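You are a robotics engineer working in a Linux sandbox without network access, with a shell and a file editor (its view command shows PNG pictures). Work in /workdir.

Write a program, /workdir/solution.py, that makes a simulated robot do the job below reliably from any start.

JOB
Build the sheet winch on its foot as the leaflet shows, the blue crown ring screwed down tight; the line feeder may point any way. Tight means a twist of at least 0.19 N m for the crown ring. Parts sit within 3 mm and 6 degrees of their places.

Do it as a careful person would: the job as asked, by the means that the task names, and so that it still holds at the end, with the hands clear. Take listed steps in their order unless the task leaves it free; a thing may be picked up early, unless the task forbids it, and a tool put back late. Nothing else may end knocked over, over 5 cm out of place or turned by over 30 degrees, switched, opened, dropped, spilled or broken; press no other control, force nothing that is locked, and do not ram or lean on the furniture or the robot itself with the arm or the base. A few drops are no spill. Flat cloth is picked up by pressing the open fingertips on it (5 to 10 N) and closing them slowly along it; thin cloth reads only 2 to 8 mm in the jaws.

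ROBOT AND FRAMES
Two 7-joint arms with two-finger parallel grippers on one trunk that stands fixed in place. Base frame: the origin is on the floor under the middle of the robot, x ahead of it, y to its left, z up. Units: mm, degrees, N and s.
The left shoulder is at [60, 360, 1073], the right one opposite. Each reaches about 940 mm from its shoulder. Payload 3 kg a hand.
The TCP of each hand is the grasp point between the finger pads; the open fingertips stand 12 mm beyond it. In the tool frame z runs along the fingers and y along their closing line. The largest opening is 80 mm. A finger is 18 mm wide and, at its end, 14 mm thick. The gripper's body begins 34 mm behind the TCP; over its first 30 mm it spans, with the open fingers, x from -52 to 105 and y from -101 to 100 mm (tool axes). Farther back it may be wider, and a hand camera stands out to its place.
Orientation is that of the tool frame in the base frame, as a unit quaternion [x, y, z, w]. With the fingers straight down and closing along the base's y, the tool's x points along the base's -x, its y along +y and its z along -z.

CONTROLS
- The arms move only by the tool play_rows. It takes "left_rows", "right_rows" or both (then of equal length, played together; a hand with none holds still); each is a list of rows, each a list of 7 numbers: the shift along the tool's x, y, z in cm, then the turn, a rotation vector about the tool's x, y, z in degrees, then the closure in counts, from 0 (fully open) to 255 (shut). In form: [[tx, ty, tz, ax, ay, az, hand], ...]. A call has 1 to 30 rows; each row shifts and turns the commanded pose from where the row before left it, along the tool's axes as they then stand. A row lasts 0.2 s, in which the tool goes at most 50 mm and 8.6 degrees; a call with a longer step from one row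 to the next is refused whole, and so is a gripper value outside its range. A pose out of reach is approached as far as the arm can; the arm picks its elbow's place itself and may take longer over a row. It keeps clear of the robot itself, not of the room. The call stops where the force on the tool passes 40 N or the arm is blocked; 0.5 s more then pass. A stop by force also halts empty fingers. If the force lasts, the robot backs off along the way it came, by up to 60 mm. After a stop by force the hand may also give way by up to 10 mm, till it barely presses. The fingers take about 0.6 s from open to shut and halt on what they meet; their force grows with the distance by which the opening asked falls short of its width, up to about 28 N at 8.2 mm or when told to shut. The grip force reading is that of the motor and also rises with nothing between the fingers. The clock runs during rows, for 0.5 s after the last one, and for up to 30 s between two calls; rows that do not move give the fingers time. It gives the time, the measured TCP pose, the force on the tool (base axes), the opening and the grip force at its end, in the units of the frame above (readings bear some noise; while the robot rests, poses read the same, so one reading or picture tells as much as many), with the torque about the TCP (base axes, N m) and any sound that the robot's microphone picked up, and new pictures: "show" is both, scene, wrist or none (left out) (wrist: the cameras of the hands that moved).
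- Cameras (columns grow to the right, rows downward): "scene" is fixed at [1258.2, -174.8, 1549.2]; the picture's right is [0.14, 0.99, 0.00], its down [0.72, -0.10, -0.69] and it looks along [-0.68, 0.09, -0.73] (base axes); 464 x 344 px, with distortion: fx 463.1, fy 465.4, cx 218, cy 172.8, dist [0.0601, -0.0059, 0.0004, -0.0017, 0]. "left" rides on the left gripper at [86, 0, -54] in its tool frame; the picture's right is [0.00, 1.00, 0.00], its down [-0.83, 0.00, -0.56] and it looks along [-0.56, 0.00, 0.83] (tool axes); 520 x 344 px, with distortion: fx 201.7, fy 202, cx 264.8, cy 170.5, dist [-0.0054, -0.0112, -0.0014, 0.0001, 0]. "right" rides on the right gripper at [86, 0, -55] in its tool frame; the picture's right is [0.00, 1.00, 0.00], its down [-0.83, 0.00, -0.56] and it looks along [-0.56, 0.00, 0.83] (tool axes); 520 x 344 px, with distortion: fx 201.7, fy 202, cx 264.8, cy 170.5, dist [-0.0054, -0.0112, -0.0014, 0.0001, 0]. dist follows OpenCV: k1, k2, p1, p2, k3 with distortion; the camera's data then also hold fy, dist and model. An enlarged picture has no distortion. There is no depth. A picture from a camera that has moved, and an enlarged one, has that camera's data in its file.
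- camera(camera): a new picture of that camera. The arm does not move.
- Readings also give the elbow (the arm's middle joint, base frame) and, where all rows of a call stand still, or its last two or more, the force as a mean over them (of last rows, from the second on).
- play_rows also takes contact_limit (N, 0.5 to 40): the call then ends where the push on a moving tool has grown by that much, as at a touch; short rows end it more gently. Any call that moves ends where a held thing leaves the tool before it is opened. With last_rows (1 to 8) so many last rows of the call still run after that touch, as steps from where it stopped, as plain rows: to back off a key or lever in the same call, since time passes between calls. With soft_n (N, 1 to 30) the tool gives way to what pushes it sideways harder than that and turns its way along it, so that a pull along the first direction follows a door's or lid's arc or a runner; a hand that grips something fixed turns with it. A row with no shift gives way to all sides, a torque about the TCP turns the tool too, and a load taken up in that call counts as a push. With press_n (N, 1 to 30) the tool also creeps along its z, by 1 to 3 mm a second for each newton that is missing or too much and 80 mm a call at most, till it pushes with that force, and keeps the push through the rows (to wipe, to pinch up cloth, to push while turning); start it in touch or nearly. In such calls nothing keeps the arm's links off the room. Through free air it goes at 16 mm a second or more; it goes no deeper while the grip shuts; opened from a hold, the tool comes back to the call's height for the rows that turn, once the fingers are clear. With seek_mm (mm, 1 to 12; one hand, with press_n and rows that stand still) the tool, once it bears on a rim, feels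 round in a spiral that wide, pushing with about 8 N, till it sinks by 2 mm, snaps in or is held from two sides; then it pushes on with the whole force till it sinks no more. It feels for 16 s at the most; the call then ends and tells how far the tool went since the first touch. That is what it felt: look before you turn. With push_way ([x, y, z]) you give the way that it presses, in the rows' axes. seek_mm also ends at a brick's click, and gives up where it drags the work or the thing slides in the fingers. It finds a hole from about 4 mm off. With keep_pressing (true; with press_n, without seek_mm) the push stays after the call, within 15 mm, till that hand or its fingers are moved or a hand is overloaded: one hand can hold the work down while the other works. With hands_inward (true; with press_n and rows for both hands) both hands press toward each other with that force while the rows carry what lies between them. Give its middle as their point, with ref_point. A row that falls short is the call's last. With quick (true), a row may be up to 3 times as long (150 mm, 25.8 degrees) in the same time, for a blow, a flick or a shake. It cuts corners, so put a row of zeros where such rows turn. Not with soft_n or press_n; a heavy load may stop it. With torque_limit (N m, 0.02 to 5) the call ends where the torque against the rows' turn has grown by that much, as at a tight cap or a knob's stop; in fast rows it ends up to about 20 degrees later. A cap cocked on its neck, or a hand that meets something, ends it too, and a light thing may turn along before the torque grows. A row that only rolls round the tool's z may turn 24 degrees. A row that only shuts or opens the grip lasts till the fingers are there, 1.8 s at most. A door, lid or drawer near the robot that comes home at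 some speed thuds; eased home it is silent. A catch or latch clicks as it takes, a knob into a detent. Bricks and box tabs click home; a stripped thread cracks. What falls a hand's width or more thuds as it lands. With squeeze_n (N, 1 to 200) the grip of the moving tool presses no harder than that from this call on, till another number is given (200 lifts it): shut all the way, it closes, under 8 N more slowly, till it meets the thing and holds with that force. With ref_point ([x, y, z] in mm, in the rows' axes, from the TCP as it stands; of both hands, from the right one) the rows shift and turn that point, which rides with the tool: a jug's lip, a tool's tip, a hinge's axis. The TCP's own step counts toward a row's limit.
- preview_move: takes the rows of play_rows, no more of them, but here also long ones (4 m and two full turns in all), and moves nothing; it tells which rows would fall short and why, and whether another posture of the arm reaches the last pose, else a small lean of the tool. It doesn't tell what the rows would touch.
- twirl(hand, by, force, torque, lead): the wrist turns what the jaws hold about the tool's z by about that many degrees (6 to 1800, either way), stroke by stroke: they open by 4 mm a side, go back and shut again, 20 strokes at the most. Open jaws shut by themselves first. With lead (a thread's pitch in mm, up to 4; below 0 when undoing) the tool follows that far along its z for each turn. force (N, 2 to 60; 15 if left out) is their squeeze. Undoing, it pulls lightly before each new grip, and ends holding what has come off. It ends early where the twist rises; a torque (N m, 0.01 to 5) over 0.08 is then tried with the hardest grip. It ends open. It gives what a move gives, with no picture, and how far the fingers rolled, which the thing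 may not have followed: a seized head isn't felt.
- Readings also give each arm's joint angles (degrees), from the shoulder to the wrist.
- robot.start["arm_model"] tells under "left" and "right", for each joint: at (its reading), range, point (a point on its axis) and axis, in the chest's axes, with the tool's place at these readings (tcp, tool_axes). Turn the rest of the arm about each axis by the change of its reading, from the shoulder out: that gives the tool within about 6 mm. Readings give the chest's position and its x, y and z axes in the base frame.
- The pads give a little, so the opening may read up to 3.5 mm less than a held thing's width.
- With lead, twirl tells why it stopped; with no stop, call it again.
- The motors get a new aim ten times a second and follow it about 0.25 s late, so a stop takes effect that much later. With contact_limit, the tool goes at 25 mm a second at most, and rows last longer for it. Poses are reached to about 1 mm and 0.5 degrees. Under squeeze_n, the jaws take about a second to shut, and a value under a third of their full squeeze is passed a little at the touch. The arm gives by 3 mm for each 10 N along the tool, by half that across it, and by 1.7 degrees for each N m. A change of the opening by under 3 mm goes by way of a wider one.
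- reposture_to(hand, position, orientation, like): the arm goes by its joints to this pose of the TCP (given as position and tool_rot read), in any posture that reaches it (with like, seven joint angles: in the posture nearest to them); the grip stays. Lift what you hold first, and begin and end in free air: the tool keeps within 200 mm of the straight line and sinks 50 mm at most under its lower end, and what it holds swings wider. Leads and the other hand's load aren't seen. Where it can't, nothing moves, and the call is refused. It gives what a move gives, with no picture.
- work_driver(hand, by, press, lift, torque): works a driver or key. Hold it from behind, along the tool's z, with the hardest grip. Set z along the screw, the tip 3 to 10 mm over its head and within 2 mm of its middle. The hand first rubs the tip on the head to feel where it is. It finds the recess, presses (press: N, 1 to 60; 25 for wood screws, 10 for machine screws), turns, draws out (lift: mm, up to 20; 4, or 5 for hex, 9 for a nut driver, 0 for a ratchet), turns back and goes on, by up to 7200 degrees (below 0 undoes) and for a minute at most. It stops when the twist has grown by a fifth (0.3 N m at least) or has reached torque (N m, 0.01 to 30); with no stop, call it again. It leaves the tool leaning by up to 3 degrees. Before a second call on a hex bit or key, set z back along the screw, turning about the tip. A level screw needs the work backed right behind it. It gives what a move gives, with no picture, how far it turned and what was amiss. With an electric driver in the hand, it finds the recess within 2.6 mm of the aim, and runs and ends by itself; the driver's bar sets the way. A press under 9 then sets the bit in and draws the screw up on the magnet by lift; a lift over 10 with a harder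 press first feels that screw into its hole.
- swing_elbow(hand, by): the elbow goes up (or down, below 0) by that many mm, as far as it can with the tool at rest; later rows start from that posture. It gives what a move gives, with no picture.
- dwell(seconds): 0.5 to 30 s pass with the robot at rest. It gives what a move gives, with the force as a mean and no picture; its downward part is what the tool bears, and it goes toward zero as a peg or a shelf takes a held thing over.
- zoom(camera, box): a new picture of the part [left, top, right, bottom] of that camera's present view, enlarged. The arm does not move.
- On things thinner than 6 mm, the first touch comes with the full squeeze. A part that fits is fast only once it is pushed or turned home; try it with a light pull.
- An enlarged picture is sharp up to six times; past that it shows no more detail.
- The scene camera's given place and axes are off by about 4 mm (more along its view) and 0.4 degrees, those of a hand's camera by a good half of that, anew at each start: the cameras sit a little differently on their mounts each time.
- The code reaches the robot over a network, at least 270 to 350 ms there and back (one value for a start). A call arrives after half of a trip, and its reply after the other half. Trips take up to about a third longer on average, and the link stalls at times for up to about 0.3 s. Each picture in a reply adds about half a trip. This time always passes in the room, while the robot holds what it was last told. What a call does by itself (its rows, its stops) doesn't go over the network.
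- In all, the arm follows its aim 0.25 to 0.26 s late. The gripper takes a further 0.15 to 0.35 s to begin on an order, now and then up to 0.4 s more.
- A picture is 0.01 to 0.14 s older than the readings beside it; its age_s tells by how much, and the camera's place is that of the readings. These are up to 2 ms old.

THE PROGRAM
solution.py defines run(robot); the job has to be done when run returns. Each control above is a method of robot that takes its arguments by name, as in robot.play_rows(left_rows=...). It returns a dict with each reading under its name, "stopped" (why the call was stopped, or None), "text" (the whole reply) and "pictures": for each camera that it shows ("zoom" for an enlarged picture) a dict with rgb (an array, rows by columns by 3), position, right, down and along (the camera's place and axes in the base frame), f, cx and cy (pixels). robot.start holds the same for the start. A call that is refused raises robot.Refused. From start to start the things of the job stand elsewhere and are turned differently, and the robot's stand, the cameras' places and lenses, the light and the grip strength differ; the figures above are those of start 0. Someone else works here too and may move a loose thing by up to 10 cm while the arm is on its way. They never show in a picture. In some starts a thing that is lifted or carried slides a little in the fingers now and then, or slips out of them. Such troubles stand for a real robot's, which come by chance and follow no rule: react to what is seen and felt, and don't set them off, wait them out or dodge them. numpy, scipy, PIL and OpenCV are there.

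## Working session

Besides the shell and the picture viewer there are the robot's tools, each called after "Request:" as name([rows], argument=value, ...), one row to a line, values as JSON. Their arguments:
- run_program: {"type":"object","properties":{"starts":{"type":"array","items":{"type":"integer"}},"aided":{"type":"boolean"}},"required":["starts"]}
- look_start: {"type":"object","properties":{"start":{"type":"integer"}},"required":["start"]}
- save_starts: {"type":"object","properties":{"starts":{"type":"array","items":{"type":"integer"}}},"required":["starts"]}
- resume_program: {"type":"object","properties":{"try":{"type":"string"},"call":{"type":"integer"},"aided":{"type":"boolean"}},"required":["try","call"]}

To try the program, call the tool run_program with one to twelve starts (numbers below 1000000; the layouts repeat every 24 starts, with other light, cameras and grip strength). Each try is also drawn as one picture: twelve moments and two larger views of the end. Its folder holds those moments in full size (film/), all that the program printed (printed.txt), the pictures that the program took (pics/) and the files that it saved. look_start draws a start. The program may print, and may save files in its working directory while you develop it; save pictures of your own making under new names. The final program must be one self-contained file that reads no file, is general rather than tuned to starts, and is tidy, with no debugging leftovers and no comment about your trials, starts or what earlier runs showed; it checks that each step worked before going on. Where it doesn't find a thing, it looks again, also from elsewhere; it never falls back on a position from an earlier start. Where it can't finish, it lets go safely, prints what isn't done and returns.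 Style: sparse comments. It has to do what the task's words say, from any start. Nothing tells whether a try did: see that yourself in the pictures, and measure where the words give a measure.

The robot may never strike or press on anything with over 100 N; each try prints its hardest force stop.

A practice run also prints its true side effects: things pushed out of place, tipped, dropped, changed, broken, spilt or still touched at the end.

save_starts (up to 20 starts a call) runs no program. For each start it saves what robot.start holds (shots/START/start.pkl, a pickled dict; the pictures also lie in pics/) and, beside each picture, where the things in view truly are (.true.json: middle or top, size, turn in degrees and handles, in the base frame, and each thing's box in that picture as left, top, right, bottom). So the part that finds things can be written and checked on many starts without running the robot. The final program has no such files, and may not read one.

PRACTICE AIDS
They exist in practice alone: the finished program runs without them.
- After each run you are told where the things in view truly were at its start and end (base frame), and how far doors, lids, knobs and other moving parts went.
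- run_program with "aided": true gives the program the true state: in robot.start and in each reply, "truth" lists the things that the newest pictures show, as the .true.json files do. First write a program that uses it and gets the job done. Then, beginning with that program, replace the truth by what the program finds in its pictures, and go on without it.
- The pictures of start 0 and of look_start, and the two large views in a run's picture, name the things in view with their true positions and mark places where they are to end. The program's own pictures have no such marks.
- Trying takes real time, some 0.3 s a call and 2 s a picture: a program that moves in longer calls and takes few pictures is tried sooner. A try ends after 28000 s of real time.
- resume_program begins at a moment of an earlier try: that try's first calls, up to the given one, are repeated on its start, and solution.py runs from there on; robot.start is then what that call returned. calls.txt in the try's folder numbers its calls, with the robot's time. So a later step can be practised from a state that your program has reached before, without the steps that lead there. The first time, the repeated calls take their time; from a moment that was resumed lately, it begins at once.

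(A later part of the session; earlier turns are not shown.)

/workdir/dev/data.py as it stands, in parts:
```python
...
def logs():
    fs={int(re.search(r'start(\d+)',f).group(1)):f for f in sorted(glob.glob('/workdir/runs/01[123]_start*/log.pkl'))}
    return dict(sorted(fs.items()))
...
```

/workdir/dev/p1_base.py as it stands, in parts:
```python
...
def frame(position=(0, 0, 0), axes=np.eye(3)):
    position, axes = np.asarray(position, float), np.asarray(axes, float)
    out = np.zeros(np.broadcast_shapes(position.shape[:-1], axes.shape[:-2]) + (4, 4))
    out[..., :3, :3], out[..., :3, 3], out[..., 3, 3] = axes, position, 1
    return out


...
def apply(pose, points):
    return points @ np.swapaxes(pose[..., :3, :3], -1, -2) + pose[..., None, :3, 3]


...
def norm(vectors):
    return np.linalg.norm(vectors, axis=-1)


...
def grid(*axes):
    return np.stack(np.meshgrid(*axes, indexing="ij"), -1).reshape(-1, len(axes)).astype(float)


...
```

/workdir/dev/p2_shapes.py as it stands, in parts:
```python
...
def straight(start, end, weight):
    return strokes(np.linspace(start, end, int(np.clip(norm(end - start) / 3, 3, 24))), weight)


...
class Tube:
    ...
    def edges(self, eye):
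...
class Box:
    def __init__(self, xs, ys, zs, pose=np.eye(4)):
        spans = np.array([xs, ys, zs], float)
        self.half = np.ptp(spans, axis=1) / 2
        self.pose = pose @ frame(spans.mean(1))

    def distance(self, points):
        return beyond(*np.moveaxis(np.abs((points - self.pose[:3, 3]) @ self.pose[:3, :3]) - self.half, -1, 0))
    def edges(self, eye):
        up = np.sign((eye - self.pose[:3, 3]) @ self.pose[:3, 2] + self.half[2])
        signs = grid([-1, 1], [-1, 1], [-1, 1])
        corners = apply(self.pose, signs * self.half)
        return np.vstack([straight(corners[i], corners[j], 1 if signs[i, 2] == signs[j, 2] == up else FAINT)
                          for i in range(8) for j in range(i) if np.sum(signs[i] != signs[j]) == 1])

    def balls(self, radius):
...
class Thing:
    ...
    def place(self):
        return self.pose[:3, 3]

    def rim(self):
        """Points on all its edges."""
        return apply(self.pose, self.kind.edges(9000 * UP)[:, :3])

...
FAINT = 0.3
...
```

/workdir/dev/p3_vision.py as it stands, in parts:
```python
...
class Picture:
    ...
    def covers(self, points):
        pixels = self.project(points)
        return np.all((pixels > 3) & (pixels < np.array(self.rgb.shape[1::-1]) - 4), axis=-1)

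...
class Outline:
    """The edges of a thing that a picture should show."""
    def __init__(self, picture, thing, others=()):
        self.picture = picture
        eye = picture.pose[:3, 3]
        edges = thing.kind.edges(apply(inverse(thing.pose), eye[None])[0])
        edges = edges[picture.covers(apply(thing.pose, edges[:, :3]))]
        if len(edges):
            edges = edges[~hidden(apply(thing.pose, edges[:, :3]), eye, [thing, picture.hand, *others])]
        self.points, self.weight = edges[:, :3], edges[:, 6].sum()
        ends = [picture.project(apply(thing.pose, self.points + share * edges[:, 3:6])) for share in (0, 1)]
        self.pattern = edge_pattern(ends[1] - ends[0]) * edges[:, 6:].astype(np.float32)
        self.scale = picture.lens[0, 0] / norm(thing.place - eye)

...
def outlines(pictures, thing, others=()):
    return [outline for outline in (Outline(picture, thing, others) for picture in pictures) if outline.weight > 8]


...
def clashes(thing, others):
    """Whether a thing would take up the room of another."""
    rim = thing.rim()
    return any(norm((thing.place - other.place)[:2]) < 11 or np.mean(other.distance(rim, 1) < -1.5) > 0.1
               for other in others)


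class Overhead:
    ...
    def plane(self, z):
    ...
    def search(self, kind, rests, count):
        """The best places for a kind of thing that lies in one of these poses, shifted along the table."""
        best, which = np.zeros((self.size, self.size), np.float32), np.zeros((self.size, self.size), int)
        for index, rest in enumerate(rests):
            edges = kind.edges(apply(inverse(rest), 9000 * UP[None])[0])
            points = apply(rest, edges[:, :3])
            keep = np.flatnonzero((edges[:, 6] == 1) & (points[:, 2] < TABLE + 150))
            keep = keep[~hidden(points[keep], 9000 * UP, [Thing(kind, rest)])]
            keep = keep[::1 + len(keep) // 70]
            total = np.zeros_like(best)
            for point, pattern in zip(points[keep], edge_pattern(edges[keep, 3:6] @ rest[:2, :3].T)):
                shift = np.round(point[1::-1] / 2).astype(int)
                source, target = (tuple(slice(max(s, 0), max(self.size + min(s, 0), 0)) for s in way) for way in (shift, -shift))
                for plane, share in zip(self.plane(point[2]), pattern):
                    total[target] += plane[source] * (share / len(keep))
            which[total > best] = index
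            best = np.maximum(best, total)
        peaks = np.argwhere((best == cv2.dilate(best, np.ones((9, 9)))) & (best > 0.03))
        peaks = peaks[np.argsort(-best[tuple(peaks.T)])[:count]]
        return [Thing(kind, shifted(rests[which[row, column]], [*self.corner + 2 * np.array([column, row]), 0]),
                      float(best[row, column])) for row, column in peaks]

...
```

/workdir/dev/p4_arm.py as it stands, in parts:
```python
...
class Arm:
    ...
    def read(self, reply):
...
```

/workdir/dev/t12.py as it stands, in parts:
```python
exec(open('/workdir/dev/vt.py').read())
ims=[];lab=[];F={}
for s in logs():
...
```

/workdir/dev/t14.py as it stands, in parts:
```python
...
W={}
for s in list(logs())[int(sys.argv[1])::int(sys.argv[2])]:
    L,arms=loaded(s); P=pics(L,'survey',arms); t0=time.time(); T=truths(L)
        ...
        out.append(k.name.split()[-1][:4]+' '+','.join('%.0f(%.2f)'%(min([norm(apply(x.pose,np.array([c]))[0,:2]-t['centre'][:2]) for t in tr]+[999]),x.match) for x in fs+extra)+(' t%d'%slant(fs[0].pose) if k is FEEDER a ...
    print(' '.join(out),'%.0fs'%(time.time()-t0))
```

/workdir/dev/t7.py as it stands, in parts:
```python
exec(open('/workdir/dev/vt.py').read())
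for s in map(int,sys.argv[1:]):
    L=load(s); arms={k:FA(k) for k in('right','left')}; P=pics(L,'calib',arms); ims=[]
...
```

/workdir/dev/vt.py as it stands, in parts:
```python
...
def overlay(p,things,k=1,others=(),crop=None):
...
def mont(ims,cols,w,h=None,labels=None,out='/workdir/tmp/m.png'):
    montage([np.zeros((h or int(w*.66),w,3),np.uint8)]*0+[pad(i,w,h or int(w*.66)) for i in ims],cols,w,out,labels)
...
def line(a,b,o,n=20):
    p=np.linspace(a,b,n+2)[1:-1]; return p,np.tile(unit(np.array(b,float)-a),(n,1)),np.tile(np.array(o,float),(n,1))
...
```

```bash
cd /workdir; python - <<'E'
s=open('dev/p3_vision.py').read()
s=s.replace("                    total[target] += plane[source] * (share / len(keep))","                    cv2.scaleAdd(plane[source], float(share / len(keep)), total[target], total[target])")
s=s.replace('''    return [outline for outline in (Outline(picture, thing, others) for picture in pictures) if outline.weight > 8]
''','''    rim = thing.rim()
    lines = [Outline(picture, thing, others) for picture in pictures if picture.covers(rim).sum() > 8]
    return [line for line in lines if line.weight > 8]
''')
s=s.replace("        edges = edges[picture.covers(apply(thing.pose, edges[:, :3]))]\n        if len(edges):\n            edges = edges[~hidden","        edges = edges[picture.covers(apply(thing.pose, edges[:, :3]))]\n        edges = edges[~hidden")
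open('dev/p3_vision.py','w').write(s)
s=open('dev/p2_shapes.py').read()
s=s.replace('''        self.pose = pose @ frame(spans.mean(1))
''','''        self.pose = pose @ frame(spans.mean(1))
        self.seen_from = {}
''').replace('''        signs = grid([-1, 1], [-1, 1], [-1, 1])
        corners = apply(self.pose, signs * self.half)
        return np.vstack([straight(corners[i], corners[j], 1 if signs[i, 2] == signs[j, 2] == up else FAINT)
                          for i in range(8) for j in range(i) if np.sum(signs[i] != signs[j]) == 1])
''','''        if up not in self.seen_from:
            signs = grid([-1, 1], [-1, 1], [-1, 1])
            corners = apply(self.pose, signs * self.half)
            self.seen_from[up] = np.vstack([
                straight(corners[i], corners[j], 1 if signs[i, 2] == signs[j, 2] == up else FAINT)
                for i in range(8) for j in range(i) if np.sum(signs[i] != signs[j]) == 1])
        return self.seen_from[up]
''')
open('dev/p2_shapes.py','w').write(s)
s=open('dev/t14.py').read()
s=s.replace("W={}","ims=[];lab=[]").replace("    print(' '.join(out)","""    for x in fs+extra:
        if x.match>.36 and min(norm(x.place[:2]-t['centre'][:2]) for t in tr)>5:
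            for p in P:
                if p.covers(x.place[None]+[0,0,27])[0]: ims.append(overlay(p,[x],3,known,70)); lab.append('%d %d,%d %.2f'%(s,*x.place[:2],x.match))
    print(' '.join(out)""")+"\nif ims: mont([i if i.size else np.zeros((9,9,3),np.uint8) for i in ims],8,200,200,lab)\n"
s=s.replace("list(logs())[int(sys.argv[1])::int(sys.argv[2])]","map(int,sys.argv[1:])")
open('dev/t14.py','w').write(s)
E
python dev/t14.py 5 6 10 16 | sed 's/foot.*hous//'
```

```text
5  8(0.49) jaw 1(0.58) ring 1(0.62) spac 0(0.61) ring 1(0.68) gear 1(0.48),0(0.44) feed 1(0.46) t178 cage 1(0.47),1(0.43) pin 118(0.78),193(0.74),1(0.50) 21s
6  10(0.45) jaw 1(0.54) ring 1(0.65) spac 1(0.66) ring 1(0.36) gear 1(0.47),1(0.44) feed 2(0.36) t23 cage 1(0.56),1(0.50) pin 1(0.54),285(0.55),2(0.38) 21s
10  8(0.49) jaw 1(0.51) ring 1(0.63) spac 1(0.58) ring 0(0.69) gear 1(0.46),2(0.45) feed 0(0.38) t21 cage 0(0.56),0(0.45) pin 256(0.82),205(0.75),1(0.51) 21s
16  8(0.47) jaw 0(0.59) ring 0(0.68) spac 1(0.59) ring 1(0.68) gear 1(0.59),1(0.56) feed 0(0.51) t34 cage 1(0.52),2(0.46) pin 1(0.54),1(0.52),254(0.57) 20s
```

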